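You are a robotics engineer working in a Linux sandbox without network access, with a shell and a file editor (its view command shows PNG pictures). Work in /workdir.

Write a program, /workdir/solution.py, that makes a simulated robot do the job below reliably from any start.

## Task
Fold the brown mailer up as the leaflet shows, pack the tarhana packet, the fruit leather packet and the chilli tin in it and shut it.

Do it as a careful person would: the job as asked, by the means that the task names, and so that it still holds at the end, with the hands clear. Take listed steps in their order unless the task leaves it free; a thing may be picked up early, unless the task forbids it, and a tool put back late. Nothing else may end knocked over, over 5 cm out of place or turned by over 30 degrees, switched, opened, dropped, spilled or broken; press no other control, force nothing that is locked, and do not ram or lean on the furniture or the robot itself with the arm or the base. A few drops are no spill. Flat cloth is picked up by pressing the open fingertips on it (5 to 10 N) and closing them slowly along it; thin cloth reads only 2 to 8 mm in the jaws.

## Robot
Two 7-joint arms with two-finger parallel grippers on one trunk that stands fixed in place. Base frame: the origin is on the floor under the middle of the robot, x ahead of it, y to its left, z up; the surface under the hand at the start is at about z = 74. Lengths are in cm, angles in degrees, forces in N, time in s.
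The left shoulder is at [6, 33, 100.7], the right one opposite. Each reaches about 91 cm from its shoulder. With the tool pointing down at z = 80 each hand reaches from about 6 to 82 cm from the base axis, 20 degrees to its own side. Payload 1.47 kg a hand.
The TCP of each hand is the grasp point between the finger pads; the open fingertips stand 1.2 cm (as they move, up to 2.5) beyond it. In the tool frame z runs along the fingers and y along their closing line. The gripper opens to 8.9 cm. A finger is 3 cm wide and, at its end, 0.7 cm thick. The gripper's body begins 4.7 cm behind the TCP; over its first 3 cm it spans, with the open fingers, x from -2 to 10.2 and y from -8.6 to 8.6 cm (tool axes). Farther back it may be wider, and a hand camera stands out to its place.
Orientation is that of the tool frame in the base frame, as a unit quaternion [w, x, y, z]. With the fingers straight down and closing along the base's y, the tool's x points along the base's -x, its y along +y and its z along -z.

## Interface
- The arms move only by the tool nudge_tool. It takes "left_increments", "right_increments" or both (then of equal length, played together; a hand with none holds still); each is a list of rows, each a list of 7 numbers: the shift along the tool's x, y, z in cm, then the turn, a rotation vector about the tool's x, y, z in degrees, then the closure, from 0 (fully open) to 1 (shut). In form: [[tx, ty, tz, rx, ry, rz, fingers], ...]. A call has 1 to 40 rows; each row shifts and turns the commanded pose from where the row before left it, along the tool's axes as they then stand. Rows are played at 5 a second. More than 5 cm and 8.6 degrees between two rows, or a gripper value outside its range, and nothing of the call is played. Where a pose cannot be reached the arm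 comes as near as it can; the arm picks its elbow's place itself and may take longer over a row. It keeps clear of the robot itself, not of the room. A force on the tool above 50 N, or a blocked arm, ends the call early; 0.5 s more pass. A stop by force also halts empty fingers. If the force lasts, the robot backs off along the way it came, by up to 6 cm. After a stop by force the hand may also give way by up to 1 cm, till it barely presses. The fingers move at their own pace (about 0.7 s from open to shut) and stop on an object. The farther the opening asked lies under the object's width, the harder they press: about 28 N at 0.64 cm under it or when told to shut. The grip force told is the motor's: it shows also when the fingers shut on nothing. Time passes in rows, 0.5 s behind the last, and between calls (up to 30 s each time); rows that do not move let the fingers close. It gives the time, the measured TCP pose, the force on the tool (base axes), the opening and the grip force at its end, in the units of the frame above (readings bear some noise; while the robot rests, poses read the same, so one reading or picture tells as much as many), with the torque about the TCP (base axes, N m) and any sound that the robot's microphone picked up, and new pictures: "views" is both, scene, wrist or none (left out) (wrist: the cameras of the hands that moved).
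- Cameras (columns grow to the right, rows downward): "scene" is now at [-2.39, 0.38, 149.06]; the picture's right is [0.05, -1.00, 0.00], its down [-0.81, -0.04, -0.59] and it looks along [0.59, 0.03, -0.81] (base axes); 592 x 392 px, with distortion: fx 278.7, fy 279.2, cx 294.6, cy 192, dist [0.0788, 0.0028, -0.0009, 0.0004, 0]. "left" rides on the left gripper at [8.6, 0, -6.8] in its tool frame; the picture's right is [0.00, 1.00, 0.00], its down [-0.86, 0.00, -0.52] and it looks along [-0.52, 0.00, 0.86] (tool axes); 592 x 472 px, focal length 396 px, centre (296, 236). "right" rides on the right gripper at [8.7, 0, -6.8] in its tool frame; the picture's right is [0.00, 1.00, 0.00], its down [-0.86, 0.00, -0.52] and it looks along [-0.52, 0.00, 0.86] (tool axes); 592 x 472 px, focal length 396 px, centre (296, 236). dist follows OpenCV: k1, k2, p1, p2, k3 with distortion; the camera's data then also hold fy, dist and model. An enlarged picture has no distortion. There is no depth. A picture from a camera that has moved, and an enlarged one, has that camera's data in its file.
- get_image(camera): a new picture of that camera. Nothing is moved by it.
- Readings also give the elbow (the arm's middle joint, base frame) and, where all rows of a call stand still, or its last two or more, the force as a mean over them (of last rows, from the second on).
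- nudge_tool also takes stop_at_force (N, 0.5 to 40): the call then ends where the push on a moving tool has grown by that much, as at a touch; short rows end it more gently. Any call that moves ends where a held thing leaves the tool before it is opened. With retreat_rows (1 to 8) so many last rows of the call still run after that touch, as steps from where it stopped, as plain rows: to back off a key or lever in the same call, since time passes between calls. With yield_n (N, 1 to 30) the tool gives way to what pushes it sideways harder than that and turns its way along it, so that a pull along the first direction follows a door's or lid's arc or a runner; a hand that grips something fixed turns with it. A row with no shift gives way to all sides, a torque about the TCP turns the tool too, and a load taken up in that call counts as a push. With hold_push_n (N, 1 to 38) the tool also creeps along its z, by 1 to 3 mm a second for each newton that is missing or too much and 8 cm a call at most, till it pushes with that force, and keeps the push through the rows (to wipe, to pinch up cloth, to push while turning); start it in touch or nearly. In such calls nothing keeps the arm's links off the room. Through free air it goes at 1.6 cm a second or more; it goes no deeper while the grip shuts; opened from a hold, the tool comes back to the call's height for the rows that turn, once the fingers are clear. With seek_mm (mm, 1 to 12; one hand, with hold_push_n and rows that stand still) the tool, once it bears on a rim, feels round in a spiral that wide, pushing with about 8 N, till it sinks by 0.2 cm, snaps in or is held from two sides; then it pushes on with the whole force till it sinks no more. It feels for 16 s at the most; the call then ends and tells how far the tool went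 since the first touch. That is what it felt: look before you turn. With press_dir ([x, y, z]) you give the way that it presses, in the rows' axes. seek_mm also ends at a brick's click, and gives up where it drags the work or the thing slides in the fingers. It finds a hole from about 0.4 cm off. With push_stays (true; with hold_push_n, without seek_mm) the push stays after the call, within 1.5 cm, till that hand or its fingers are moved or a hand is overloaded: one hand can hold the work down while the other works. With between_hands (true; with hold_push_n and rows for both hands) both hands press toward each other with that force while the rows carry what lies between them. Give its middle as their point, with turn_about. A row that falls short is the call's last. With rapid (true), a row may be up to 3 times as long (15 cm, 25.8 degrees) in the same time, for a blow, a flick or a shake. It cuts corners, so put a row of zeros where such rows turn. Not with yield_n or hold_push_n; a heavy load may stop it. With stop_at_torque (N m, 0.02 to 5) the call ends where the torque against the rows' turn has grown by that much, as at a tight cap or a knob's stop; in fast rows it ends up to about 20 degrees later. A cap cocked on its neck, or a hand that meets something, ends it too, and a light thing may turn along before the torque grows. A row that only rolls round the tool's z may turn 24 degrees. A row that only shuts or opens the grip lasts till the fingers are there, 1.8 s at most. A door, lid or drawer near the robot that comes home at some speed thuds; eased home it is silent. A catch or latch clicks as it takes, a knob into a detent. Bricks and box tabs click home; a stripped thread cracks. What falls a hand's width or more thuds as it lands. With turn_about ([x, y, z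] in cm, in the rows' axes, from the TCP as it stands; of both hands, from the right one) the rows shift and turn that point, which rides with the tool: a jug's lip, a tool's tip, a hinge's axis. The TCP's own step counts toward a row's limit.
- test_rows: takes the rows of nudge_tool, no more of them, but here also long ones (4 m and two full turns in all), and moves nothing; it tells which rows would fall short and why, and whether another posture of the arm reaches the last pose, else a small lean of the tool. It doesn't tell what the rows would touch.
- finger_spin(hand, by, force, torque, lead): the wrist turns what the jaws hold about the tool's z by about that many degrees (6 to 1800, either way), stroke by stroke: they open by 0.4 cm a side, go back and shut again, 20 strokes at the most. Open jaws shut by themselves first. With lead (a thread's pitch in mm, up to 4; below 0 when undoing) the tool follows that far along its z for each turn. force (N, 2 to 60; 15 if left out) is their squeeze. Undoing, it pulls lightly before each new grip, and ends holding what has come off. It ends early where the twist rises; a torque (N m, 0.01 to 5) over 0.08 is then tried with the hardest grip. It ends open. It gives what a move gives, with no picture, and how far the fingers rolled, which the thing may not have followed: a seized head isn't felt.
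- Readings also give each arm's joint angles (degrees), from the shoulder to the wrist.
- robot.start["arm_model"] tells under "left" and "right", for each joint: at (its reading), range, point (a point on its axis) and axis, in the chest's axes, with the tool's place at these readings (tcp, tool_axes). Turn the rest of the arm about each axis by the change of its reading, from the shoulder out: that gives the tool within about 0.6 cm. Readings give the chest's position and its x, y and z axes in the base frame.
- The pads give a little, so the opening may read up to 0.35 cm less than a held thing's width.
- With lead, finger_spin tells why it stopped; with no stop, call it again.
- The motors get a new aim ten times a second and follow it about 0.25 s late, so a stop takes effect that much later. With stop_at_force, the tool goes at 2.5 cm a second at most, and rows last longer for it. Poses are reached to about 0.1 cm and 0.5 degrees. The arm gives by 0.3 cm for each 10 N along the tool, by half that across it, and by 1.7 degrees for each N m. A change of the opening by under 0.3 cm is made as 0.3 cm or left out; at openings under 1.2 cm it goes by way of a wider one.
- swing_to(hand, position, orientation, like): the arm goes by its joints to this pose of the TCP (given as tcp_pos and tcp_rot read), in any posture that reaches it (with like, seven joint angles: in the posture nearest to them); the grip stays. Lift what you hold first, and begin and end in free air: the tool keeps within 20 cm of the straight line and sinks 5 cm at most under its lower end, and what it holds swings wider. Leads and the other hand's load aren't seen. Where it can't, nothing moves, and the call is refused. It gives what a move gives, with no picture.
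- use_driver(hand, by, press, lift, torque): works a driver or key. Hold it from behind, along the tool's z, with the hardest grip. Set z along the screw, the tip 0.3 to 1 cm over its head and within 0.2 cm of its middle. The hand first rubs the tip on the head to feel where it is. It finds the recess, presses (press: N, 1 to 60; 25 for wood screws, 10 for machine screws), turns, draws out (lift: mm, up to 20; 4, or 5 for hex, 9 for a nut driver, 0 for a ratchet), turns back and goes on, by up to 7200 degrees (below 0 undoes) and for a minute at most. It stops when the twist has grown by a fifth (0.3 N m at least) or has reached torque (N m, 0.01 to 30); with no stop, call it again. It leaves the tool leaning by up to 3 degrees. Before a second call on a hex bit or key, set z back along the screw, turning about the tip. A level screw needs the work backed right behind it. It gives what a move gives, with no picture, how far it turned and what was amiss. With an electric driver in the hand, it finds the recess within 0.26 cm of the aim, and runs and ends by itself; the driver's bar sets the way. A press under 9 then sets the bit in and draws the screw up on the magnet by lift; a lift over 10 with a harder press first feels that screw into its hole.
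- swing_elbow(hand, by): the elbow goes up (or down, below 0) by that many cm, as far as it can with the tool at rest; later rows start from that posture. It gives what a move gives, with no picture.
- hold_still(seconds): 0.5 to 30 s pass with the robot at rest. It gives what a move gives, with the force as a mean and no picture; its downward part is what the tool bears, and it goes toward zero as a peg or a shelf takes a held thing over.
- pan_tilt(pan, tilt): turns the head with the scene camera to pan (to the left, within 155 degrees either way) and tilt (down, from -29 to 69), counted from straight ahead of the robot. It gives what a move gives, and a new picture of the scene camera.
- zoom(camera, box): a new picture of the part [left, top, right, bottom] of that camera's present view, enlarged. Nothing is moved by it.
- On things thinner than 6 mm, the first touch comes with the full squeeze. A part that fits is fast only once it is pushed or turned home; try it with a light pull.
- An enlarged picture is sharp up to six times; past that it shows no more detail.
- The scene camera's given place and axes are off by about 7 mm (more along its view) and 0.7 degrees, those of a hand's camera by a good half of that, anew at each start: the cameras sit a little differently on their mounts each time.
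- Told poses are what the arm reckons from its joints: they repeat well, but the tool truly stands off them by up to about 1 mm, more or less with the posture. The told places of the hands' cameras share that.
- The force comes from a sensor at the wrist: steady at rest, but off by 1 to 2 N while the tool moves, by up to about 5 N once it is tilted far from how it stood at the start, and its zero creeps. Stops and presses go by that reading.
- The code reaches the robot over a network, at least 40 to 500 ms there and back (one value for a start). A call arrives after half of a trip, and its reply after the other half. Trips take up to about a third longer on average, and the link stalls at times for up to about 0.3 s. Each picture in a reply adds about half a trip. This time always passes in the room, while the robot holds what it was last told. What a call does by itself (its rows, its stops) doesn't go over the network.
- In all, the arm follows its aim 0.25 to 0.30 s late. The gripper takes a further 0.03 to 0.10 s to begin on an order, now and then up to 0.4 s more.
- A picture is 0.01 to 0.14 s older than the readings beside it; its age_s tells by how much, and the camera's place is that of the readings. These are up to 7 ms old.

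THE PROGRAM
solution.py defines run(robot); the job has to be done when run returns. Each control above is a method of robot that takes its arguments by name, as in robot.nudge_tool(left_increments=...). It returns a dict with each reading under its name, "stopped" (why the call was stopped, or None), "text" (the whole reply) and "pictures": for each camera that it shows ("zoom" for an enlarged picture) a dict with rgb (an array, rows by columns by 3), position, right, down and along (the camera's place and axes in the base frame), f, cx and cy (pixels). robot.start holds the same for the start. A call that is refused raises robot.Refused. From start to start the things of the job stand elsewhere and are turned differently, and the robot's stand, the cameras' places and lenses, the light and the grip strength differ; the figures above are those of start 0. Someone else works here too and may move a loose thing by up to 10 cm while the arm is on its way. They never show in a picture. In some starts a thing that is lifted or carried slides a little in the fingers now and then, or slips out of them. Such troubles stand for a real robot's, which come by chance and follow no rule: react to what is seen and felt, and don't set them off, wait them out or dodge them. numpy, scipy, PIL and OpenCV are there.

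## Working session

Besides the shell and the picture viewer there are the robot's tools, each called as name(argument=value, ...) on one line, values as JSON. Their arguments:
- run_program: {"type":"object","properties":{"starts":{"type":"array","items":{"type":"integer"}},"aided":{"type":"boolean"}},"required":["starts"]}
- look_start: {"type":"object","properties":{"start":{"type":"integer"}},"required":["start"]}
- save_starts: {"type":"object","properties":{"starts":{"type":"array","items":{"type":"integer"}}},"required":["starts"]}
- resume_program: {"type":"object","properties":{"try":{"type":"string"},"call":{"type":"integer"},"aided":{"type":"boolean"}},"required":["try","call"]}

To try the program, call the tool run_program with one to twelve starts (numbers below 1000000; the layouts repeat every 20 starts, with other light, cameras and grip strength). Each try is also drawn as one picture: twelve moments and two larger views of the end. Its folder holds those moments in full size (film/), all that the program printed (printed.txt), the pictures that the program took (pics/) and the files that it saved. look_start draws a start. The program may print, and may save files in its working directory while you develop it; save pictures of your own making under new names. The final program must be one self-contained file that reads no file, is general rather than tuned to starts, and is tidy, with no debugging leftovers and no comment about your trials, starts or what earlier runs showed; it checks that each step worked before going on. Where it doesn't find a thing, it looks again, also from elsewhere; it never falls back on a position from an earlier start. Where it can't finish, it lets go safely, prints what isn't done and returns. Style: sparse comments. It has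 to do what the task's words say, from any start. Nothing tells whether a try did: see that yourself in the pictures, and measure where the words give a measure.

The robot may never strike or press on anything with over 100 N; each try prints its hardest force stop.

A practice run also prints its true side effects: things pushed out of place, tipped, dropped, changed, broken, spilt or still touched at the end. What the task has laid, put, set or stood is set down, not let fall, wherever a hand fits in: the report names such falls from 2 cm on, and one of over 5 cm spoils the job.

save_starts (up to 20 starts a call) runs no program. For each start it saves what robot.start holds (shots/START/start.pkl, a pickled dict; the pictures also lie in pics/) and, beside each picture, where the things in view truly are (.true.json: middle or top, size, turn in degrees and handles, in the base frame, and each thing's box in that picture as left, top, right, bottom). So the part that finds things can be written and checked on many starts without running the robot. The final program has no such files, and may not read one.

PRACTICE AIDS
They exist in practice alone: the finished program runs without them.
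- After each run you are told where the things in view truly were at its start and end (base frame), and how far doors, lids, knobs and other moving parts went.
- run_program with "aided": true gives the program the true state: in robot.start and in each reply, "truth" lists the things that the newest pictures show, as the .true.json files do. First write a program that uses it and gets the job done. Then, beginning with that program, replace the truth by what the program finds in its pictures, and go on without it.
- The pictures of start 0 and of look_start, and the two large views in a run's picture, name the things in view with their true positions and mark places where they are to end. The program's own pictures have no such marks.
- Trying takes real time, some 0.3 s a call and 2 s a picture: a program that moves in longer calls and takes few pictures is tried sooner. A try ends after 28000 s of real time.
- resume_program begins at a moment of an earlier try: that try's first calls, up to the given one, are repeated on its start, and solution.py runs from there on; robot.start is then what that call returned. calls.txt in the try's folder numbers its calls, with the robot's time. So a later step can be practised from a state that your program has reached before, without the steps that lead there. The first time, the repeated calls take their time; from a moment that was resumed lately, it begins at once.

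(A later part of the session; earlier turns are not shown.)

```bash
cd /workdir && cat src/b_see.py; cat dev/shim.py; cat dev/xlib.py; cat dev/off.py; cat dev/lg.py; cat build.py
```

```text
# Colours are log(R/G), log(B/G), counted from the table's, which takes out each camera's cast.
BROWN, TIN_LID = vec(.40, -.42), vec(.24, -.2)


class View:
    """One picture, with the running estimate of how its camera sits on its mount."""

    def __init__(self, picture, camera, mounts):
        self.data, self.camera, self.mounts = picture, camera, mounts
        rgb = cv2.GaussianBlur(picture['rgb'].astype(np.float32), (0, 0), .8) + 2
        self.size = rgb.shape[:2]
        colour = np.log(rgb[..., [0, 2]] / rgb[..., 1:2])
        lit = (rgb[..., 1] > 35) & (rgb.max(2) < 252)
        blue = (colour[..., 1] - colour[..., 0])[lit]
        near = abs(blue - np.percentile(blue, 97)) < .15
        self.colour = colour - np.median(colour[lit][near], 0)
        self.light = np.log(rgb[..., 1] / np.median(rgb[..., 1][lit][near]))
        self.table = self.like((0, 0)) < .13
        self.brown = self.like(BROWN) < .13

    def like(self, colour):
        return np.linalg.norm(self.colour - colour, axis=2)

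    def frame(self, mount=None):
        mount = self.mounts[self.camera] if mount is None else mount
        R = np.column_stack([self.data[k] for k in ('right', 'down', 'along')])
        return self.data['position'] + R @ mount[:3], R @ cv2.Rodrigues(np.radians(mount[3:]))[0]

    def pixel(self, points, mount=None):
        eye, R = self.frame(mount)
        d = (points - eye) @ R
        z = np.maximum(d[..., 2], 1)
        x, y, c = d[..., 0] / z, d[..., 1] / z, self.data
        if c.get('dist') is not None:
            k1, k2, p1, p2, k3 = c['dist']
            r = x * x + y * y
            x, y = x * k + 2 * p1 * x * y + p2 * (r + 2 * x * x), y * k + p1 * (r + 2 * y * y) + 2 * p2 * x * y
        return np.stack([c['cx'] + c['f'] * x, c['cy'] + c.get('fy', c['f']) * y], -1)

    def sample(self, image, pixels, outside=0):
        xy = pixels.astype(np.float32)
        return cv2.remap(image.astype(np.float32), xy[..., 0], xy[..., 1], cv2.INTER_LINEAR,
                         borderValue=(outside,) * 3)

    def scale(self, point):
        eye, R = self.frame()
        return self.data['f'] / ((point - eye) @ R[:, 2])

    def cover(self, faces):
        mask = np.zeros(self.size, np.uint8)
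        for face in faces:
            cv2.fillPoly(mask, [np.clip(self.pixel(face) * 16, -1e6, 1e6).astype(np.int32)], 1, shift=4)
        return mask

    def plan(self, image, height=0):
        """The image as it lies on the map of the table."""
        return self.sample(image, self.pixel(MAP + UP * height))


CELL = .5
MAP = np.dstack(np.meshgrid(np.arange(10, 125, CELL), np.arange(-90, 90, CELL), [TABLE], indexing='ij'))


def cell(points):
    index = np.rint((np.asarray(points)[..., :2] - MAP[0, 0, :2]) / CELL).astype(int)
    return np.clip(index[..., 0], 0, MAP.shape[0] - 1), np.clip(index[..., 1], 0, MAP.shape[1] - 1)


class Mailer:
    """Shape of the mailer; its state is the pose, then the angles of the folds named in `free`."""
    contrast, extent = np.linalg.norm(BROWN), 80
    rims = {name: rim(p[5]) for name, p in PANELS.items()}

    def __init__(self, angles=None, free=()):
        self.angles, self.free = dict(angles or {}), list(free)

    def moves(self, state):
        M, c = placed(state)
        moves = folded({**self.angles, **dict(zip(self.free, state[3:]))})
        return {name: (M @ moves[name][0], M @ moves[name][1] + c) for name in PANELS}

    def faces(self, state):
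        return [np.array([(u, v, w) for u, v in PANELS[name][5]]) @ R.T + t
                for name, (R, t) in self.moves(state).items() for w in (0, CARD)]

    def edges(self, state, eye):
        """Points that may lie on the silhouette, with their tangents and outward ways."""
        out = []
        for name, (R, t) in self.moves(state).items():
            points, way = self.rims[name][0] @ R.T + t, self.rims[name][1] @ R.T
            sight = eye - points
            lift = CARD / 2 * (1 - np.sign((sight * way).sum(1)) * np.sign(sight @ R[:, 2]))
            out.append((points + lift[:, None] * R[:, 2], np.cross(way, R[:, 2]), way))
        return [np.vstack(part) for part in zip(*out)]

    def owns(self, colour):
        return np.linalg.norm(colour - BROWN, axis=-1) < .17

    def evidence(self, view):
        return view.brown * 1. - view.table


class Item:
    """A packet or tin standing on the table; `hue` bounds the colour that tells it from the others."""
    contrast, extent = .3, 32

    def __init__(self, name, size, hue, least):
        self.name, (self.length, self.width, self.height), self.hue, self.least = name, size, hue, least
        self.round = self.length == self.width
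        a = np.linspace(0, 2 * np.pi, 24, endpoint=False)
        shape = np.c_[np.cos(a), np.sin(a)] if self.round else vec((1, -1), (1, 1), (-1, 1), (-1, -1))
        self.outline = np.c_[shape * size[:2] / 2, np.zeros(len(shape))]
        self.rim = rim(self.outline[:, :2], .3)

    def faces(self, state):
        M, c = placed(state)
        foot = self.outline @ M.T + c
        top = foot + UP * self.height
        return [foot, top] + [np.array([foot[k - 1], foot[k], top[k], top[k - 1]]) for k in range(len(foot))]

    def edges(self, state, eye):
        M, c = placed(state)
        points, way = self.rim[0] @ M.T + c, self.rim[1] @ M.T
        return points + (((eye - points) * way).sum(1) < 0)[:, None] * UP * self.height, np.cross(way, UP), way

    def owns(self, colour):
        return np.linalg.norm(colour, axis=-1) > .17

    def tint(self, colour):
        return (colour[..., 0] > self.hue[0]) & (colour[..., 1] > self.hue[1]) & (colour[..., 1] < self.hue[2])

    def evidence(self, view):
        others = np.any([item.tint(view.colour) for item in ITEMS if item is not self], 0)
        return np.select([self.tint(view.colour), view.table, others | view.brown], [2., -1., 0.], .6)


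class Packed:
    """The top of an item that lies in the mailer."""
    extent = 16

    def __init__(self, item):
        self.item = item

    def faces(self, state):
        return [self.item.faces(state)[1] + CARD * UP]

    def evidence(self, view):
        own = view.like(TIN_LID) < .12 if self.item.round else self.item.tint(view.colour)
        return np.select([own, view.like(BROWN) < .2], [1., -.5], 0.)


LEATHER = Item('fruit leather packet', (9.5, 4., 2.), (.38, -.04, 1), .2)
TIN = Item('chilli tin', (5.2, 5.2, 3.), (.5, -.36, -.05), .02)
TARHANA = Item('tarhana packet', (9.5, 5.2, 2.8), (.53, -2, -.38), .2)
ITEMS = (LEATHER, TIN, TARHANA)


def find_edges(view, body, state, reach):
    """Where the body's silhouette truly meets the table in this view, within `reach` cm of its model."""
    points, along, out = body.edges(state, view.frame()[0])
    at = view.pixel(points)
    normal = (view.pixel(points + .05 * along) - at)[:, ::-1] * (1, -1)
    normal /= np.linalg.norm(normal, axis=1, keepdims=True) + 1e-9
    normal *= np.sign(((view.pixel(points + .05 * out) - at) * normal).sum(1))[:, None]
    scale = view.scale(points.mean(0))
    band = int(np.clip(.3 * scale, 3, 6))
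    beyond = at[:, None] + normal[:, None] * vec(2.5, band + 2)[:, None]
    index = np.flatnonzero(view.sample(view.cover(body.faces(state)), beyond, 1).max(1) < .1)
    if not len(index):
        return index, at[:0], at[:0], scale, 0
    at, normal, n = at[index], normal[index], int(reach * scale) + 2
    steps = np.arange(-n - band, n + band + 1.)
    colour = view.sample(view.colour, at[:, None] + normal[:, None] * steps[:, None], 9)
    apart = np.linalg.norm(colour, axis=2)
    level = np.minimum(apart / body.contrast, 1)

    def runs(values, start):
        return np.mean([values[:, band + k:band + k + 2 * n + 1] for k in range(start, start + band - 1)], 0)

    valid = (runs(apart, 2) < .14) & (runs(body.owns(colour), -band) > .6)
    fall = (runs(level, 1 - band) - runs(level, 1)) * valid
    best = np.argmax(fall - .15 * abs(steps[band:-band]) / n, 1)
    rows = np.arange(len(index))
    window = level[rows[:, None], best[:, None] + np.arange(2 * band + 1)]
    high, low = window[:, :2].mean(1), window[:, -2:].mean(1)
    share = (window - low[:, None]) / np.maximum(high - low, .1)[:, None]
    offset = best - n - band - .5 + share.sum(1)
    good = fall[rows, best] > .4
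    unhidden = (view.sample(view.table | view.brown, beyond[index])[:, 1] > .5) | good
    return index[good], (at + normal * offset[:, None])[good], normal[good], scale, max(unhidden.sum(), .5 * len(index))


def fit(body, state, views, spread, reaches=(1.5, .7, .35), calibrate=False):
    """Fits the state (and the cameras' mounts) to the silhouette; also gives the share of it that was found."""
    start, size, mounts = np.array(state, float), len(state), views[0].mounts
    cameras = sorted({view.camera for view in views}) if calibrate else []
    x = np.concatenate([start] + [mounts[c] for c in cameras])
    prior = np.r_[start, np.zeros(6 * len(cameras))]
    sigma = np.concatenate([spread] + [np.repeat([.7, .7] if c == 'scene' else [.4, .4], 3) for c in cameras])

    def mount(x, camera):
        return x[size + 6 * cameras.index(camera):][:6] if calibrate else None

    def misses(x):
        return np.concatenate([
            ((view.pixel(body.edges(x[:size], view.frame()[0])[0][index], mount(x, view.camera)) - at)
             * normal).sum(1) / scale for view, (index, at, normal, scale, _) in zip(views, found)])

    for reach in reaches:
        found = [find_edges(view, body, x[:size], reach) for view in views]
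        if sum(len(f[0]) for f in found) < 8:
            return start, 0.
        soft = reach / 5

        def residuals(x):
            d = misses(x) / soft
            return np.r_[np.sign(d) * np.sqrt(np.log1p(d * d)) * .4, (x - prior) / sigma]

        x = x + least_squares(lambda d: residuals(x + d - 1), np.ones(len(x)), diff_step=1e-3, max_nfev=12).x - 1
        for camera in cameras:
            mounts[camera] = mount(x, camera)
    return x[:size], (abs(misses(x)) < .3 + 1 / found[0][3]).sum() / sum(f[4] for f in found)


def search(view, body, state, turns, within=None):
    """Slides the body's shadow over the map, at each of these turns, to where it matches best."""
    seen = view.plan(body.evidence(view))
    eye, faces, best = view.frame()[0], body.faces(state), None
    centre, half = vec(*state[:2], TABLE), body.extent
    allowed = np.ones(seen.shape, bool) if within is None else within
    for turn in turns:
        mask = np.zeros((2 * half + 1,) * 2, np.uint8)
        for face in faces:
            p = (face - centre) @ rot(UP, turn).T + centre
            p = eye + (p - eye) * ((eye[2] - TABLE) / (eye[2] - p[:, 2:]))
            cv2.fillPoly(mask, [np.rint((p - centre)[:, 1::-1] / CELL + half).astype(np.int32)], 1)
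        pattern = 2. * mask - cv2.dilate(mask, np.ones((5, 5)))
        score = cv2.filter2D(seen, -1, pattern.astype(np.float32), borderType=cv2.BORDER_CONSTANT)
        at = np.unravel_index(np.where(allowed, score, -np.inf).argmax(), score.shape)
        if best is None or score[at] > best[0]:
            best = score[at], MAP[at][:2], turn
    return np.r_[best[1], wrap(state[2] + best[2]), state[3:]]


def judge(views, pose, options):
    """Of these sets of fold angles, the one whose silhouette fits best; the first one wins a near tie."""
    def wrong(angles):
        faces = Mailer(angles).faces(pose)
        return sum(np.where(view.cover(faces), view.table, view.brown).sum() / view.scale(placed(pose)[1]) ** 2
                   for view in views) - 2 * (angles is options[0])

    return min(options, key=wrong)


def find_item(view, item, near, within):
    """Pose of the item in this view, or None."""
    state = vec(*near[:2], 0)
    for _ in range(2):
        state = search(view, item, state, [0] if item.round else range(0, 180, 10), within)
    state, share = fit(item, state, [view], [2, 2, 15], (1.2, .6, .4))
    inside = view.cover(item.faces(state)) > 0
    plain = item.round and view.camera != 'scene' and share > .8
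    if share > .4 and view.table[inside].mean() < .25 and (plain or item.tint(view.colour[inside]).mean() > item.least):
        return state


import pickle, traceback, builtins
np.set_printoptions(precision=1, suppress=True, linewidth=200)
NAMES = {'front wall': 'front', 'back wall': 'back', 'lid': 'lid', 'tuck flap': 'flap'}
for h_ in SIDE:
    NAMES.update({h_ + ' front ear': h_ + ' front ear', h_ + ' back ear': h_ + ' back ear', h_ + ' outer wall': h_ + ' outer',
                  h_ + ' wall top': h_ + ' top', h_ + ' inner wall': h_ + ' inner', h_ + ' lid wing': h_ + ' wing'})
def short(n): return {'front': 'F', 'back': 'B', 'lid': 'lid', 'flap': 'flap'}.get(n) or ''.join(w[0] for w in n.split())
class Spy:
    def __init__(s, robot):
        s.r, s.start, s.n, s.T, s.fresh, s.pics, s.job, s.log = robot, robot.start, 0, {}, [], [], None, open('log.txt', 'w')
        s.clock, s.Refused, s.stage, s.quiet = 0, robot.Refused, 'start', False
    def say(s, *a, loud=False):
        t = '[%d %.0fs] ' % (s.n, s.clock) + ' '.join(map(str, a)); builtins.print(t, file=s.log, flush=True)
        if loud: builtins.print(t[:170])
    def __getattr__(s, name):
        def call(**kw):
            s.n += 1
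            try: r = getattr(s.r, name)(**kw)
            except Exception as e: s.say('REFUSED', name, str(e)[:300]); raise
            s.clock = r.get('clock', s.clock)
            if r.get('truth') and r.get('pictures'):
                s.fresh = [t['name'] for t in r['truth']]; s.T.update({t['name']: t for t in r['truth']})
            fn = '/'.join([f.name for f in traceback.extract_stack()[-9:-1] if f.name not in ('move', 'play', 'shift', 'run', 'w', '<module>', 'attempt', 'spied', 'main')][-3:])
            for k, p in r.get('pictures', {}).items():
                q = dict(p); q['rgb'] = cv2.imencode('.jpg', p['rgb'][..., ::-1], [1, 97, cv2.IMWRITE_JPEG_SAMPLING_FACTOR, cv2.IMWRITE_JPEG_SAMPLING_FACTOR_444])[1].tobytes()
                s.pics.append(dict(n=s.n, cam=k, pic=q, truth=r.get('truth'), pose=s.job.pose, angles=dict(s.job.angles), mounts=dict(s.job.mounts), stage=s.stage, fn=fn, edge=s.job.edge))
            if r.get('heard'): s.say('heard', r['heard'], fn)
            if r.get('stopped') and 'as much as was asked' not in r['stopped']: s.say('STOP', fn, r['stopped'][:110])
            for l in r.get('text', '').split('\n'):
                if l and l.split(':')[0] not in r and not l.startswith(('truth', 'pic', 'stopped')): s.say('LINE', fn, l[:200])
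            if name == 'nudge_tool':
                for h in SIDE:
                    if h + '_increments' in kw:
                        e = vec(*r[h + '_tcp_pos']) - s.job.arms.aim[h][0]; F = vec(*r[h + '_ft_force']); j = r[h + '_joint angles']
                        odd = not r['stopped'] and np.linalg.norm(e) > .5 + np.linalg.norm(F) / 18
                        s.say('   ', fn, h[0], 'e', e, 'F', F, 'o', r[h + '_opening'], r[h + '_gripper_force'], np.round(j).astype(int), 'OFF' if odd else '')
            return r
        return call
    def truth(s, all=False):
        m = s.T.get('brown mailer'); j = s.job
        if j.pose is None: return 'no pose'
        o = 'pose %s (B%.0f lid%.0f)' % (j.pose, j.angles['back'], j.angles['lid'])
        if not m: return o + ' ' + ' '.join('%s=%.0f' % (short(k), a) for k, a in j.angles.items() if a and k not in ('back', 'lid'))
        o += ' err %s' % wrap(j.pose - vec(*m['centre'][:2], m['yaw']))
        for n, k in NAMES.items():
            t = s.T.get('brown mailer ' + n)
            if t and 'brown mailer ' + n in s.fresh and (abs(t['now'] - j.angles[k]) > 2.5 or k in ('back', 'lid') and t['now'] > 5): o += ' %s=%.0f/%.0f' % (short(k), t['now'], j.angles[k])
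        return o
    def local(s, item):
        t, m = s.T.get(item.name), s.T.get('brown mailer')
        if t and m: return np.r_[(vec(*t['centre']) - vec(*m['centre'][:2], TABLE)) @ rot(UP, m['yaw']), wrap(t['yaw'] - m['yaw'] - 90, 180), t.get('tilt', 0)]
def watch(name):
    f = getattr(Packer, name)
    def w(self, *a, **k):
        r = f(self, *a, **k); spy = self.robot
        if name == 'locate': spy.say('locate', spy.truth())
        elif name == 'moved': spy.say('moved', r, spy.truth())
        elif name == 'pick':
            t = spy.T.get(a[0].name); spy.say('pick', a[0].name, r, self.items[a[0]], t and (t['centre'], t['yaw']))
        elif name == 'seek':
            t = spy.T.get(a[0].name); spy.say('seek', a[0].name, self.items[a[0]], t and (t['centre'], t['yaw']))
        elif name == 'find_packed': spy.say('packed', a[0].name, r, spy.local(a[0]))
        else: spy.say(name, [getattr(x, 'name', x) for x in a if not isinstance(x, np.ndarray)], r)
        return r
    setattr(Packer, name, w)
for n_ in ('locate', 'moved', 'pick', 'stroke', 'pull', 'seek', 'calibrate', 'find_packed', 'feel_top'): watch(n_)
PEEKS = globals().get('PEEKS', {})
_play = Arms.play
def play(self, ways, *a, **k):
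    r = _play(self, ways, *a, **k); spy = self.robot
    names = [f.name for f in traceback.extract_stack()[-4:-1] if f.name not in ('move', 'shift')]
    if PEEK and names[-1] in PEEK and spy.T:
        hand = list(ways)[0]; T = {}
        for c in [hand if c == 'h' else c for c in PEEK[names[-1]].split()]:
            spy.get_image(camera=c); T.update({n: spy.T[n] for n in spy.fresh})
        o = ' '.join('%s=%.0f' % (short(k), T['brown mailer ' + n]['now']) for n, k in NAMES.items() if 'brown mailer ' + n in T and (k in ('back', 'lid', 'flap') or 'wing' in k))
        p, R = self.pose(hand)
        if names[-1] in ('pack', 'park', 'carry_in', 'push'): o = ' '.join('%s %s t%s' % (i.name[:5], (vec(*T[i.name]['centre']) - p) @ R, T[i.name].get('tilt')) for i in ITEMS if i.name in T and np.linalg.norm(vec(*T[i.name]['centre']) - p) < 7)
        spy.say('peek', names[-1], hand[0], o, 'M', spy.T['brown mailer']['centre'], spy.T['brown mailer']['yaw'])
    return r
Arms.play = play
_attempt, _run = Packer.attempt, run
def attempt(self, step, tries=3):
    spy = self.robot; spy.job = self; spy.stage = stage = getattr(step, '__name__', None) or step.func.__name__ + ' ' + str(getattr(step.args[0], 'name', step.args[0]))
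    def spied():
        try: step()
        except Exception as e:
            spy.say('FAILED', stage, repr(e)[:90], '/'.join('%s:%d' % (f.name, f.lineno) for f in traceback.extract_tb(e.__traceback__)[2:] if f.name not in ('w', 'play')), loud=True); raise
    ok = _attempt(self, spied, tries); spy.say('==', stage, ok, spy.truth())
    return ok and not (LAST and stage.startswith(LAST))
Packer.attempt = attempt
def print(*a): pass
def run(robot):
    spy = Spy(robot)
    try: _run(spy)
    finally: pickle.dump(spy.pics, open('pics.pkl', 'wb')); spy.say('END', spy.stage, loud=True)

def begin(robot, layout=None):
    spy = Spy(robot)
    if 'arm_model' not in spy.start:
        spy.start = {**spy.start, 'arm_model': pickle.load(open('/workdir/shots/%d/start.pkl' % (layout or 17), 'rb'))['arm_model']}
    j = Packer(spy); spy.job = j
    return spy, j
def look(spy, tag, names, cams=('scene',)):
    T = {}
    for c in cams:
        spy.get_image(camera=c); T.update({n: spy.T[n] for n in spy.fresh})
    a = spy.job.arms
    spy.say(tag, ' '.join('%s=%.0f' % (short(k), T['brown mailer ' + n]['now']) for n, k in NAMES.items() if 'brown mailer ' + n in T and any(w in k for w in names)),
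            ' '.join('%s o%.2f g%.0f F%s' % (h[0], a.opening(h), a.read[h + '_gripper_force'], a.force(h)) for h in SIDE if a.opening(h) > .4), 'ck', a.clicks, loud=True)
import glob,pickle,sys,numpy as np,cv2
exec(''.join(open(f).read() for f in sorted(glob.glob('/workdir/src/[a-g]_*.py'))))
np.set_printoptions(precision=2,suppress=True,linewidth=200)
def pics(run):
    P=pickle.load(open(glob.glob('/workdir/runs/'+run+'*')[0]+'/pics.pkl','rb'))
    for p in P:
        if isinstance(p['pic']['rgb'],bytes): p['pic']['rgb']=cv2.imdecode(np.frombuffer(p['pic']['rgb'],np.uint8),1)[...,::-1].copy()
    return P
def mkview(p,mounts=None): return View(p['pic'],'scene' if p['cam']=='zoom' else p['cam'],mounts or {k:v.copy() for k,v in p['mounts'].items()})
def tru(p,name):
    for t in p['truth'] or []:
        if t['name']==name: return t
def draw(view,body,state,reach=.6,k=2):
    im=cv2.resize(view.data['rgb'],None,fx=k,fy=k,interpolation=cv2.INTER_CUBIC)[...,::-1].copy()
    for f in body.faces(state): cv2.polylines(im,[((view.pixel(f)+.5)*k*16-8).astype(np.int32)],True,(255,0,0),1,cv2.LINE_AA,4)
    for q in find_edges(view,body,state,reach)[1]: cv2.circle(im,tuple(int(c) for c in (q+.5)*k),2,(0,255,0),-1)
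    return im
def sheet(ims,cols=2,path='/workdir/v/a.png',scale=1):
    h=max(i.shape[0] for i in ims);w=max(i.shape[1] for i in ims);rows=-(-len(ims)//cols)
    o=np.zeros((h*rows,w*cols,3),np.uint8)
    for k,i in enumerate(ims): o[k//cols*h:k//cols*h+i.shape[0],k%cols*w:k%cols*w+i.shape[1]]=i
    cv2.imwrite(path,cv2.resize(o,None,fx=scale,fy=scale,interpolation=cv2.INTER_AREA))
"""lg.py RUN START STAGE [maxlines] : compact log of one stage"""
import sys,re,glob
run,start,stage=sys.argv[1:4]; n=int(sys.argv[4]) if len(sys.argv)>4 else 60; skip=int(sys.argv[5]) if len(sys.argv)>5 else 0
L=open(glob.glob('/workdir/runs/%s_start%s/log.txt'%(run,start))[0]).read().split('\n')
ends=[i for i,l in enumerate(L) if '] ==' in l]
for a,b in zip([-1]+ends,ends):
    if ('== '+stage) in L[b]:
        out=[]
        for l in L[a+1:b+1]:
            if re.search(r'/(ready|retire|rise)\S* [lr] e',l) and 'OFF' not in l: continue
            l=re.sub(r'\[ *-?\d+( +-?\d+){6}\]','',l); l=re.sub(r' +',' ',l); l=re.sub(r' \d+s\]',']',l)
            out.append(l[:170])
        print('\n'.join(out[skip:skip+n]))
"""build.py [dev [LAST]] ; env PEEK="fn:cams,fn:cams" (cams: scene h left right). No args -> final solution.py"""
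import sys,glob,py_compile,os
src=''.join(open(f).read() for f in sorted(glob.glob('/workdir/src/[a-g]_*.py')))
if len(sys.argv)>1:
    peek=dict(p.split(':') for p in os.environ.get('PEEK','').split(',') if p)
    src+='\nLAST,PEEK=%r,%r\n'%((sys.argv[2:]+[None])[0],peek)+open('/workdir/dev/shim.py').read()
if os.environ.get('X'): src+='\nARG=%r\n'%os.environ.get('ARG','')+open('/workdir/dev/xlib.py').read()+open(os.environ['X']).read()
open('/workdir/solution.py','w').write(src); py_compile.compile('/workdir/solution.py',doraise=True)
```

```bash
cd /workdir && cat src/e_open.py src/f_fold.py
```

```text
LEANS = [(pitch, tilt) for pitch in (0, 12, 24, 36, 48) for tilt in (0, 6, -6, 12, -12)]

# A stroke turns the blank about one pressing finger while the other hand pushes an edge. Places are u + iv.
PUSHES = [(18.3 * s + 5.85j * t, -1j * t) for s in (-1, 1) for t in (-1, 1)]
PUSHES += [push for s in (-1, 1) for push in ((20.95 * s, -s), (12.85 * s + 19.2j, -s),
                                              (3.5 * s + 28.45j, -1j), (6 * s - 11.62j, 1j))]
PIVOTS = [u + 1j * v for u in (-6, 0, 6) for v in (-8, -3, 3, 9, 15, 21)] + [-13, 13, -18, 18]
STROKES = np.array([(pivot, edge - 1.55 * way, way) for pivot in PIVOTS for edge, way in PUSHES
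                    if abs(edge - pivot) > 14 and abs(((edge - pivot) / way).imag) > 11])
LEVERS = ((STROKES[:, 0] - STROKES[:, 1]) / STROKES[:, 2]).imag
CORNERS = np.array([complex(*p) for p in whole([(3, -11.6), (8, -11.6), (13, -11), (14.8, -9), (21, -5.7), (21, 0), (21, 5.7),
                                                (14.8, 10), (13, 17), (13, 21.5), (7.5, 27.7), (2.5, 28.5)])])


class Layout(Bench):
    """Clears the items to the sides and lays the blank square, its front wall over the table's edge."""

    def parking(self, item, slack=0.):
        """Cells of the map where the item is out of the way and within easy reach."""
        s = -np.sign(self.items[item][1])
        x, y = MAP[..., 0], MAP[..., 1]
        good = (self.room > 7 - slack) & (x > self.edge + 8 - slack) & (-s * y > 38 - slack)
        good &= np.hypot(x - 6, y + 33 * s) < 64
        if not self.angles['front']:
            good &= np.linalg.norm(MAP - self.at(0, 5.5, 0), axis=2) > 32 - slack
        for other, state in self.items.items():
            if other is not item:
                good &= np.hypot(x - state[0], y - state[1]) > 13 - slack
        return good

    def park(self, item):
        arms, hand = self.arms, self.pick(item, .7, LEANS)
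        if hand is None:
            raise Stuck('cannot reach the ' + item.name)
        state, (p, R) = self.items[item], arms.aim[hand]
        cost = np.hypot(MAP[..., 0] - self.edge - 12, abs(MAP[..., 1]) - 41)
        cost += 100 * sum(~self.parking(item, slack) for slack in (0, 2, 4))
        here, there = vec(*state[:2], TABLE), MAP[np.unravel_index(cost.argmin(), cost.shape)]
        turn = bearing(there - shoulder(hand)) - bearing(here - shoulder(hand))
        goal, S = there + rot(UP, turn) @ (p - here), rot(UP, turn) @ R
        arms.move(hand, (p + 4.5 * UP, R, None), (goal + 4.5 * UP, S, None))
        self.check_load()
        arms.move(hand, (goal + 2 * UP, S, None))
        self.set_down(goal, 2.4)
        self.items[item] = vec(*there[:2], state[2] + turn)
        arms.move(hand, (goal - 9 * S[:, 2], S, None), *grip(WIDE, 1))

    def clear_table(self):
        self.locate()
        for item in sorted(ITEMS, key=lambda item: -abs(self.items[item][1])):
            self.seek(item)
            if not self.parking(item, 2)[cell(self.items[item])]:
                self.park(item)

    def pullable(self, poses, margin=0):
        x, y, askew = poses[..., 0], abs(poses[..., 1]), abs(wrap(poses[..., 2] + 90))
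        return ((askew < 8 - 2 * margin) & (x > self.edge + 7 + .3 * askew + margin) & (y < 14 - margin)
                & (np.hypot(x + 3, y + 15) < 70 - margin))

    def strokes_from(self, pose, room, least):
        """The poses that one stroke can lead to, each with its row of STROKES and its angle."""
        def world(points):
            return complex(*pose[:2]) + np.exp(1j * np.radians(pose[2])) * points

        def clearance(points):
            return room[cell(np.stack([points.real, points.imag], -1))]

        pivot, finger = world(STROKES[:, :1]), world(STROKES[:, 1:2])
        angles = np.sign(LEVERS)[:, None] * np.arange(0, 110, 3)
        spin = np.exp(1j * np.radians(angles))
        at, middle, centre = (pivot + spin * (p - pivot) for p in (finger, world(5.5j), world(0)))
        s = np.sign((pivot - finger).imag)
        good = (pivot.real > self.edge + 3) & (abs(pivot - 6 - 33j * s) < 77) & (middle.real > self.edge + 8)
        good &= (at.real > self.edge + 4) & (abs(at - 6 + 33j * s) < 68) & ((pivot - at).imag * s > 6)
        good = np.logical_and.accumulate(good & (clearance(at) > 5), 1)
        rows, columns = np.nonzero(good)
        good[good] = clearance(pivot[rows] + spin[rows, columns, None] * (world(CORNERS) - pivot[rows])).min(1) > least
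        good = np.logical_and.accumulate(good, 1) & (abs(angles) > 5)
        poses = np.c_[centre[good].real, centre[good].imag, wrap(pose[2] + angles[good])]
        return poses, np.nonzero(good)[0], angles[good]

    def plan_stroke(self):
        """First of the fewest strokes that bring the blank where it can be drawn to the edge (a beam search)."""
        room = self.room.copy()
        for state in self.items.values():
            room = np.minimum(room, np.linalg.norm(MAP[..., :2] - state[:2], axis=2) - 5)
        least = min(1.5, min(room[cell(self.at(c.real, c.imag, 0))] for c in CORNERS) - .6)
        beam = [(self.pose, None, 0)]
        for _ in range(6):
            found = []
            for pose, first, effort in beam:
                poses, rows, angles = self.strokes_from(pose, room, least)
                firsts = np.c_[rows, angles] if first is None else np.tile(first, (len(rows), 1))
                found.append(np.c_[poses, firsts, effort + 100 / abs(LEVERS[rows])])
            found = np.vstack(found)
            if not len(found):
                return None
            middle = found[:, 0] + 1j * found[:, 1] + 5.5j * np.exp(1j * np.radians(found[:, 2]))
            done = self.pullable(found, 2)
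            cost = abs(wrap(found[:, 2] + 90)) + 1.5 * abs(middle - self.edge - 18) + found[:, 5] - 1000 * done
            found = found[np.argsort(cost)]
            if done.any():
                pivot, finger, normal = STROKES[int(found[0, 3])]
                return (self.at(pivot.real, pivot.imag, 0), self.at(finger.real, finger.imag, 0),
                        self.way(normal.real, normal.imag, 0), found[0, 4])
            kept = np.sort(np.unique(np.rint(found[:, :3] / (3, 3, 12)), axis=0, return_index=True)[1])[:120]
            beam = [(row[:3], row[3:5], row[5]) for row in found[kept]]

    def stroke(self, pivot, finger, normal, angle):
        hand = 'right' if finger[1] < pivot[1] else 'left'
        arms, holder, s, angle = self.arms, OTHER[hand], SIDE[hand], 1.04 * angle + np.sign(angle)
        slant = unit(unit(pivot - shoulder(holder)) - .6 * s * Y)
        press = lean(30, slant, slant)
        pin = pivot - press @ vec(-1.35, 0, tip_depth(0)), press, 0.
        halfway = rot(UP, angle / 2)
        R = lean(0, X, normal * np.sign(halfway @ normal @ vec(1, -.5 * s, 0)))
        start = finger - 1.2 * normal + UP * tip_depth(0)
        self.ready(holder, (pin[0] + 5 * UP, press, 0.))
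        self.ready(hand, (start + 5 * UP, R, 0.))
        self.confirm()
        arms.touch(hand, (start, R, 0.))
        self.hold(holder, (pin[0] + CARD * UP, press, 0.), .3)
        end = finger + UP * (tip_depth(0) + .02)
        arms.move(hand, *[(pivot + rot(UP, a) @ (end - pivot), rot(UP, a) @ R, 0.)
                          for a in np.linspace(0, angle, int(abs(angle) / 4) + 2)], step=1.2)
        arms.shift(hand, .5 * UP - rot(UP, angle) @ normal)
        arms.play({h: [(arms.aim[h][0] + 8 * UP, None, None)] for h in SIDE})
        self.pose = np.r_[(pivot + rot(UP, angle) @ (self.at(0, 0, 0) - pivot))[:2], wrap(self.pose[2] + angle)]
        self.retire(hand, holder)

    def pull(self):
        """Draws the blank to the table's edge by the back edges of its two side flaps."""
        arms, R = self.arms, lean(0, Y, Y)
        for hand, s in SIDE.items():
            self.ready(hand, self.tip((18.3 * s, 8.8, 5), R))
        self.confirm()
        for hand, s in SIDE.items():
            arms.touch(hand, self.tip((18.3 * s, 8.8, 0), R))
        start, goal, ways = self.pose, vec(self.edge + 7.3, self.pose[1], -90), {hand: [] for hand in SIDE}
        for f in np.linspace(0, 1, 12):
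            self.pose = start + f * (goal - start)
            for hand, s in SIDE.items():
                ways[hand].append(self.tip((18.3 * s, 7.35, .02), R))
        arms.play(ways, step=.8)
        arms.play({hand: [self.tip((18.3 * s, 8, w), R) for w in (.5, 10)] for hand, s in SIDE.items()})
        self.retire(*SIDE)

    def square_up(self):
        for _ in range(10):
            self.locate()
            x, y, yaw = self.pose - (self.edge, 0, -90)
            if 5.5 < x < 8.5 and abs(wrap(yaw)) < 4 and abs(y) < 15:
                return
            if self.pullable(self.pose):
                self.pull()
                continue
            stroke = self.plan_stroke()
            if stroke is None:
                break
            self.stroke(*stroke)
        raise Stuck('cannot lay the blank square at the edge of the table')


DOWN = lean(0, Y, -Y)


class Folder(Layout):
    """Folds the walls. A crease springs back by about two fifths, so each is bent well past square."""

    def pinch_front(self, hand, angle=89, along=6., slant=.18):
        """Takes the front wall as a handle, at `angle`, and draws the mailer to the middle; gives the grip's pose."""
        s = SIDE[hand]
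        hinge, out, _, _ = panel('front', {'front': angle})
        p, R = hinge + 3 * out + along * s * X, orient(-out - slant * s * X, s * X)
        early = panel('front', {'front': self.angles['front']})[1] - out
        self.ready(hand, self.tip(p + 6 * out + 5 * early, R, 4))
        self.confirm()
        self.arms.move(hand, self.tip(p + .5 * out + 4 * early, R, 4), step=2)
        self.arms.move(hand, self.tip(p, R), *wait(4))
        self.check_pinch(hand)
        self.pose = vec(np.clip(self.edge + 8.5, 44, max(56, self.edge + 7.5)), 0, -90)
        self.arms.move(hand, self.tip(p + .1 * UP, R), self.tip(p, R), step=1.5, turn=2)
        return p, R

    def check_pinch(self, hand):
        if self.arms.opening(hand) < .15:
            raise Stuck('the card is not between the fingers')

    def unpinch(self, hand, p, R):
        self.arms.move(hand, self.tip(p + .6 * UP, R, 3), *wait(3), self.tip(p + vec(0, -.5, 7), R, 3))

    def raise_front(self):
        """Ramps the overhanging front wall up on the side of a finger."""
        self.locate({'front': 0}, {'front': 81})
        if self.angles['front']:
            return
        self.square_up()
        hand = 'right' if self.pose[1] > 0 else 'left'
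        holder, s, arms = OTHER[hand], SIDE[hand], self.arms
        press, R = lean(40, s * X, -s * X), lean(35, Y, Y)

        def under(angle):
            return bear('front', {'front': angle}, R, 4.2, 3.5 * s, key=(1.55, 0, 0))

        start = under(0) - .9 * R[:, 0]
        self.ready(holder, self.tip((-8 * s, 6, 14), press, WIDE))
        self.ready(hand, self.tip(start - 10 * R[:, 2], R))
        self.confirm()
        self.hold(holder, self.tip((0, 6.5, 1.1), press, WIDE), 1.1)
        arms.move(hand, self.tip(start, R), step=1)
        arms.move(hand, *[self.tip(under(a), R) for a in range(-5, 146, 5)], step=.6)
        arms.rest(8)
        arms.move(hand, *[self.tip(under(a), R) for a in range(140, 59, -10)], self.tip((6 * s, -12, 10), R), step=2)
        arms.move(holder, self.tip((-2 * s, 6.5, 4), press, WIDE))
        self.retire(hand, holder)
        self.locate({'front': 81}, {'front': 0})
        if not self.angles['front']:
            raise Stuck('the front wall still lies flat')

    def raise_back(self):
        """Lifts the blank by its front wall to get a finger under a wing, and swings the lid up by it."""
        arms, gap = self.arms, 5.
        low, flat, press = lean(48, -X, Y), lean(75, -X, Y), lean(35, X, -X)
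        finger = np.sign(low[0, 1])
        key = vec(0, finger * gap / 2, 0)

        def under(angle):
            R = rot(X, min(.75 * (angle - 12), 72)) @ flat
            return self.tip(bear('right wing', {'back': angle}, R, 2.1, .9, gap, key, finger=finger), R, gap)

        self.measure_back()
        start = self.angles['back']
        if start < 55:
            p, R = self.pinch_front('left', 82, 4.2, 0)
            if start < 20:
                self.ready('right', self.tip((22, 18.5, 6), low, gap, key))
                arms.move('left', self.tip(p + max(0, 8.5 - .8 * start) * UP, R), step=2)
                arms.move('right', self.tip((16, 18.5, .6), low, gap, key), self.tip((11, 18.5, .6), low, gap, key),
                          self.tip((10.3, 18.3, 3), flat, gap, key), step=1.5)
                self.check_pinch('left')
                arms.move('left', self.tip(p, R), step=2)
            else:
                q, S, _ = under(start - 7)
                self.ready('right', (q + self.way(9, 0, 2), S, gap))
                arms.move('right', (q + self.way(4, 0, 0), S, gap), (q, S, gap), step=1.5)
            self.unpinch('left', p, R)
            arms.move('left', self.tip((-2, -.5, 9), press), self.tip((-2, -.5, 3), press))
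            arms.move('left', self.tip((-2, -.5, .1), press), step=.4)
            arms.move('right', *map(under, np.arange(max(20, start), 101, 5)), *wait(4),
                      *map(under, range(95, 54, -5)), step=1.2)
            arms.move('left', self.tip((-4, -.5, 8), press), self.tip((-13.5, -1.5, 8), press))
            self.hold('left', self.tip((-13.5, -1.5, 1.1), press), 1.1)
            arms.move('right', *map(under, range(55, 136, 5)), *wait(10), *map(under, range(130, 64, -5)), step=1.2)
            arms.shift('right', self.way(7, 0, 0))
            arms.move('left', self.tip((-14, -1.5, 4), press))
            self.retire(*SIDE)
            self.angles['back'] = 72
            self.measure_back()
        if self.angles['back'] < 55:
            raise Stuck('the back wall did not come up')

    def measure_back(self):
        self.locate({}, *({'back': angle} for angle in range(0, 106, 5)), free=['back'])

    def set_back(self):
        """The side walls roll over the ears only if the back wall rests at least square."""
        self.measure_back()
        for top in (164, 166, 169, 172):
            if self.angles['back'] < 91:
                self.overbend_back(top)
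        if self.angles['back'] < 87:
            raise Stuck('the back wall does not stay up')

    def overbend_back(self, top):
        """Tips the lid forward from behind, then bears on the back wall itself."""
        arms, press, key = self.arms, lean(35, X, -X), vec(-1.4, 0, 0)

        def behind(angle, out, along=-2.5, clear=0):
            R = lean(np.interp(angle, [70, 110], [20, 0]), Y, Y)
            hinge, e, _, normal = panel('back', {'back': angle})
            points = (finger_points(0) - key) @ R.T
            depth = (points[out + points @ e < 22.2] @ normal).max() + CARD / 2 + clear
            return self.tip(hinge + out * e + along * X - depth * normal, R, 0, key)

        first = self.angles['back'] - 6
        p, R, _ = behind(first, 20.3, 2, 1)
        self.ready('right', (p + self.way(16, 0, 1), R, 0))
        self.ready('left', self.tip((-15, -1.5, 8), press))
        self.confirm()
        self.hold('left', self.tip((-13.5, -1.5, 1.1), press), 1.1)
        arms.move('right', (p, R, 0), *[behind(a, 20.3, 2) for a in np.linspace(first, 125, 11)],
                  behind(125, 12), behind(128, 4.6), *[behind(a, 4.6) for a in (132, 136, 140)], step=1.8)
        arms.move('right', *[behind(a, 4.6) for a in np.linspace(140, top, 12)], step=.3)
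        arms.rest(10)
        arms.move('right', *[behind(a, 4.6) for a in np.linspace(top, 128, 9)], behind(125, 12),
                  *[behind(a, 20.3, 2) for a in range(125, 74, -5)], step=2)
        arms.shift('right', 6 * UP)
        arms.move('left', self.tip((-14, -1.5, 4), press))
        self.retire(*SIDE)
        self.angles.update({'back': 94, 'left back ear': -35, 'right back ear': -35})
        self.measure_back()

    def fold_ears(self, hand, top=152):
        arms, s, holder = self.arms, SIDE[hand], OTHER[hand]
        front, back, R = hand + ' front ear', hand + ' back ear', lean(55, -s * X, -Y)
        self.locate(free=['back'])
        held = self.pinch_front(holder)
        ears = [(ear, f) for ear, f in ((front, 1), (back, -1)) if self.angles[ear] < 70]
        for ear, f in ears:
            def outside(angle, clear=0.):
                out = np.interp(angle, [60, 100, 125, 150], [4.3, 3.2, 3.2, 4])
                key = (1.3 * f * np.clip((90 - angle) / 20, -1, 1), 0, 0)
                return bear(ear, {**self.angles, 'front': 89, ear: angle}, R, out, .8 * f, key=key, clear=clear)

            first = self.angles[ear] - 5
            start = outside(first, 1.)
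            if ear == ears[0][0]:
                self.ready(hand, self.tip(start + vec(7 * s, 0, 5), R))
            arms.move(hand, self.tip(start + vec(5 * s, 0, 2), R), self.tip(start, R), step=2.5)
            arms.move(hand, *[self.tip(outside(a), R) for a in (*np.arange(first, top, 10), top)], *wait(2), step=1)
            arms.rest(4)
            arms.move(hand, *[self.tip(outside(a), R) for a in np.arange(top, 69, -10)], step=1.5)
            arms.shift(hand, self.way(7 * s, 0, 2))
        self.unpinch(holder, *held)
        self.retire(hand, holder)
        self.locate(*({front: a, back: b} for a in (88, 0) for b in (88, -35, 0)), side=hand)
        if min(self.angles[front], self.angles[back]) < 70:
            raise Stuck('an ear on the %s still stands out' % hand)

    def side_angles(self, hand, outer, top, inner):
        return {hand + ' outer': outer, hand + ' top': top, hand + ' inner': inner}

    def crease_side(self, hand, p, held):
        """Lifts the box a little to get a finger under the side flap, stands that up and starts its roll."""
        arms, s, gap, along = self.arms, SIDE[hand], 4.5, -2.3
        R = lean(45, -s * X, -Y)
        finger = np.sign(s * R[0, 1])
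        key = vec(0, finger * gap / 2, 0)

        def under(*angles):
            return self.tip(bear(hand + ' inner', self.side_angles(hand, *angles), R, 3.8, along, gap, key,
                                 finger=finger), R, gap)

        self.ready(hand, self.tip((25 * s, along, 8), R, gap, key))
        arms.move(OTHER[hand], self.tip(p + 3.5 * UP, held), step=2)
        arms.move(hand, *[self.tip((u * s, along, .5), R, gap, key) for u in (24, 19.3)], step=1.5)
        self.check_pinch(OTHER[hand])
        arms.move(OTHER[hand], self.tip(p, held), step=1.5)
        arms.move(hand, *[under(a, 0, 0) for a in range(15, 91, 5)], *wait(4),
                  *[under(90, .6 * a, .4 * a) for a in range(10, 111, 10)], *wait(5), step=1)
        arms.move(hand, *[under(90, .6 * a, .4 * a) for a in range(100, 49, -10)],
                  *[under(a, 30, 15) for a in range(85, 39, -5)], step=1.5)
        arms.shift(hand, self.way(4 * s, 0, 4))
        self.angles.update(self.side_angles(hand, 49, 46, 2))

    def roll_in(self, hand, along):
        """Straddles the wall and squeezes its inner half down against it."""
        arms, s, inner = self.arms, SIDE[hand], hand + ' inner'

        def axes(slant):
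            return rot(UP, -.8 * s * slant) @ lean(slant, -s * X, -Y)

        finger = -np.sign(s * axes(12)[0, 1])

        def against(name, angles, out, gap):
            return self.tip(bear(name, self.side_angles(hand, *angles), axes(12), out, along, gap,
                                 (0, finger * gap / 2, 0), finger=finger), axes(12), gap)

        def astride(total):
            top = min(total - 10, 98)
            hinge, out, side, normal = panel(inner, self.side_angles(hand, 90, top, total - top))
            p = hinge + np.interp(total, [105, 150], [3.9, 4.9]) * out - CARD / 2 * normal + along * side
            slant = np.interp(total, [100, 140], [12, 0])
            gap = (9.47 + np.interp(total, [95, 120], [1, .1]) - s * p[0]) / np.cos(np.radians(slant))
            return self.tip(p, axes(slant), gap, (0, finger * gap / 2, 0))

        def home(gap):
            return self.tip((s * (9.47 - max(gap, 1) / 2), along, 1), axes(0), gap)

        now = vec(*(self.angles[name] for name in self.side_angles(hand, 0, 0, 0)))
        path = [now - (12, 0, 0), *np.linspace(now - (5, 0, 0), (89, *now[1:]), 8)]
        if now[2] < 20:
            path = [against(inner, a, 3.9, 6.2) for a in (*path, *np.linspace(path[-1], (89, 52, 45), 6))]
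        else:
            path = [against(hand + ' outer', a, 4.7, 8.5) for a in path]
        p, R, gap = path[0]
        self.ready(hand, (p + self.way(s, 0, 7), R, gap))
        arms.move(hand, path[0], step=2)
        arms.move(hand, *path, *wait(2), step=1)
        if arms.move(hand, *map(astride, (100, 110, 120, 130, 140, 150, 157)), *wait(2), step=.4, stop_at_force=25):
            raise Stuck('the %s wall is in the way of the fingers' % hand)
        arms.move(hand, *map(home, (2.2, 2.2, 1.7, 1.7, 1.3, 1.3, .95, .95, .6)), *wait(3), step=.4)
        # The tabs scrape over the floor; easing the grip lets the inner half ride up on them.
        for _ in range(6):
            if arms.opening(hand) > 1.05:
                arms.rest(3)
                arms.move(hand, *grip(arms.opening(hand) + .4, 3), *grip(.6, 4))
        jammed = arms.opening(hand) > 1.05
        arms.move(hand, self.tip((8.98 * s, along, 1.5), axes(0), 3), *wait(3),
                  self.tip((8.98 * s, along, 8), axes(0), 3))
        if jammed:
            raise Stuck('the %s wall has jammed' % hand)

    def seat(self, hand, along):
        """Presses on the rolled wall, so that its tabs click into the slots."""
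        u = 8.98 * SIDE[hand]
        self.arms.move(hand, self.tip((u, along, 8), DOWN), *wait(2), self.tip((u, along, 6.4), DOWN))
        self.arms.move(hand, self.tip((u, along, 4.5), DOWN), step=.2, stop_at_force=18)
        self.arms.move(hand, self.tip((u, along, 9), DOWN))

    def fold_side(self, hand):
        stages = [self.side_angles(hand, *angles) for angles in (
            (90, 90, 90), (48, 55, 46), (48, 55, 62), (49, 46, 2), (49, 65, 4), (49, 0, 0), (0, 0, 0))]
        self.locate({}, *stages, side=hand if self.failures else None)
        held, clicks = self.pinch_front(OTHER[hand]), self.arms.clicks
        if self.angles[hand + ' top'] < 20:
            self.crease_side(hand, *held)
        if self.angles[hand + ' outer'] < 80:
            self.roll_in(hand, (-.8, 1.5, -2)[self.failures % 3])
        else:
            self.ready(hand, self.tip((8.98 * SIDE[hand], 0, 9), DOWN))
        for along in (-1.5, 3, -3.2):
            if self.arms.clicks - clicks < 2:
                self.seat(hand, along)
        self.unpinch(OTHER[hand], *held)
        self.retire(*SIDE)
        self.locate(*stages)
        if self.angles[hand + ' outer'] < 80 or (self.arms.clicks == clicks and not self.failures):
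            raise Stuck('the tabs of the %s wall did not click in' % hand)
        self.angles.update(front=90, back=91)
```

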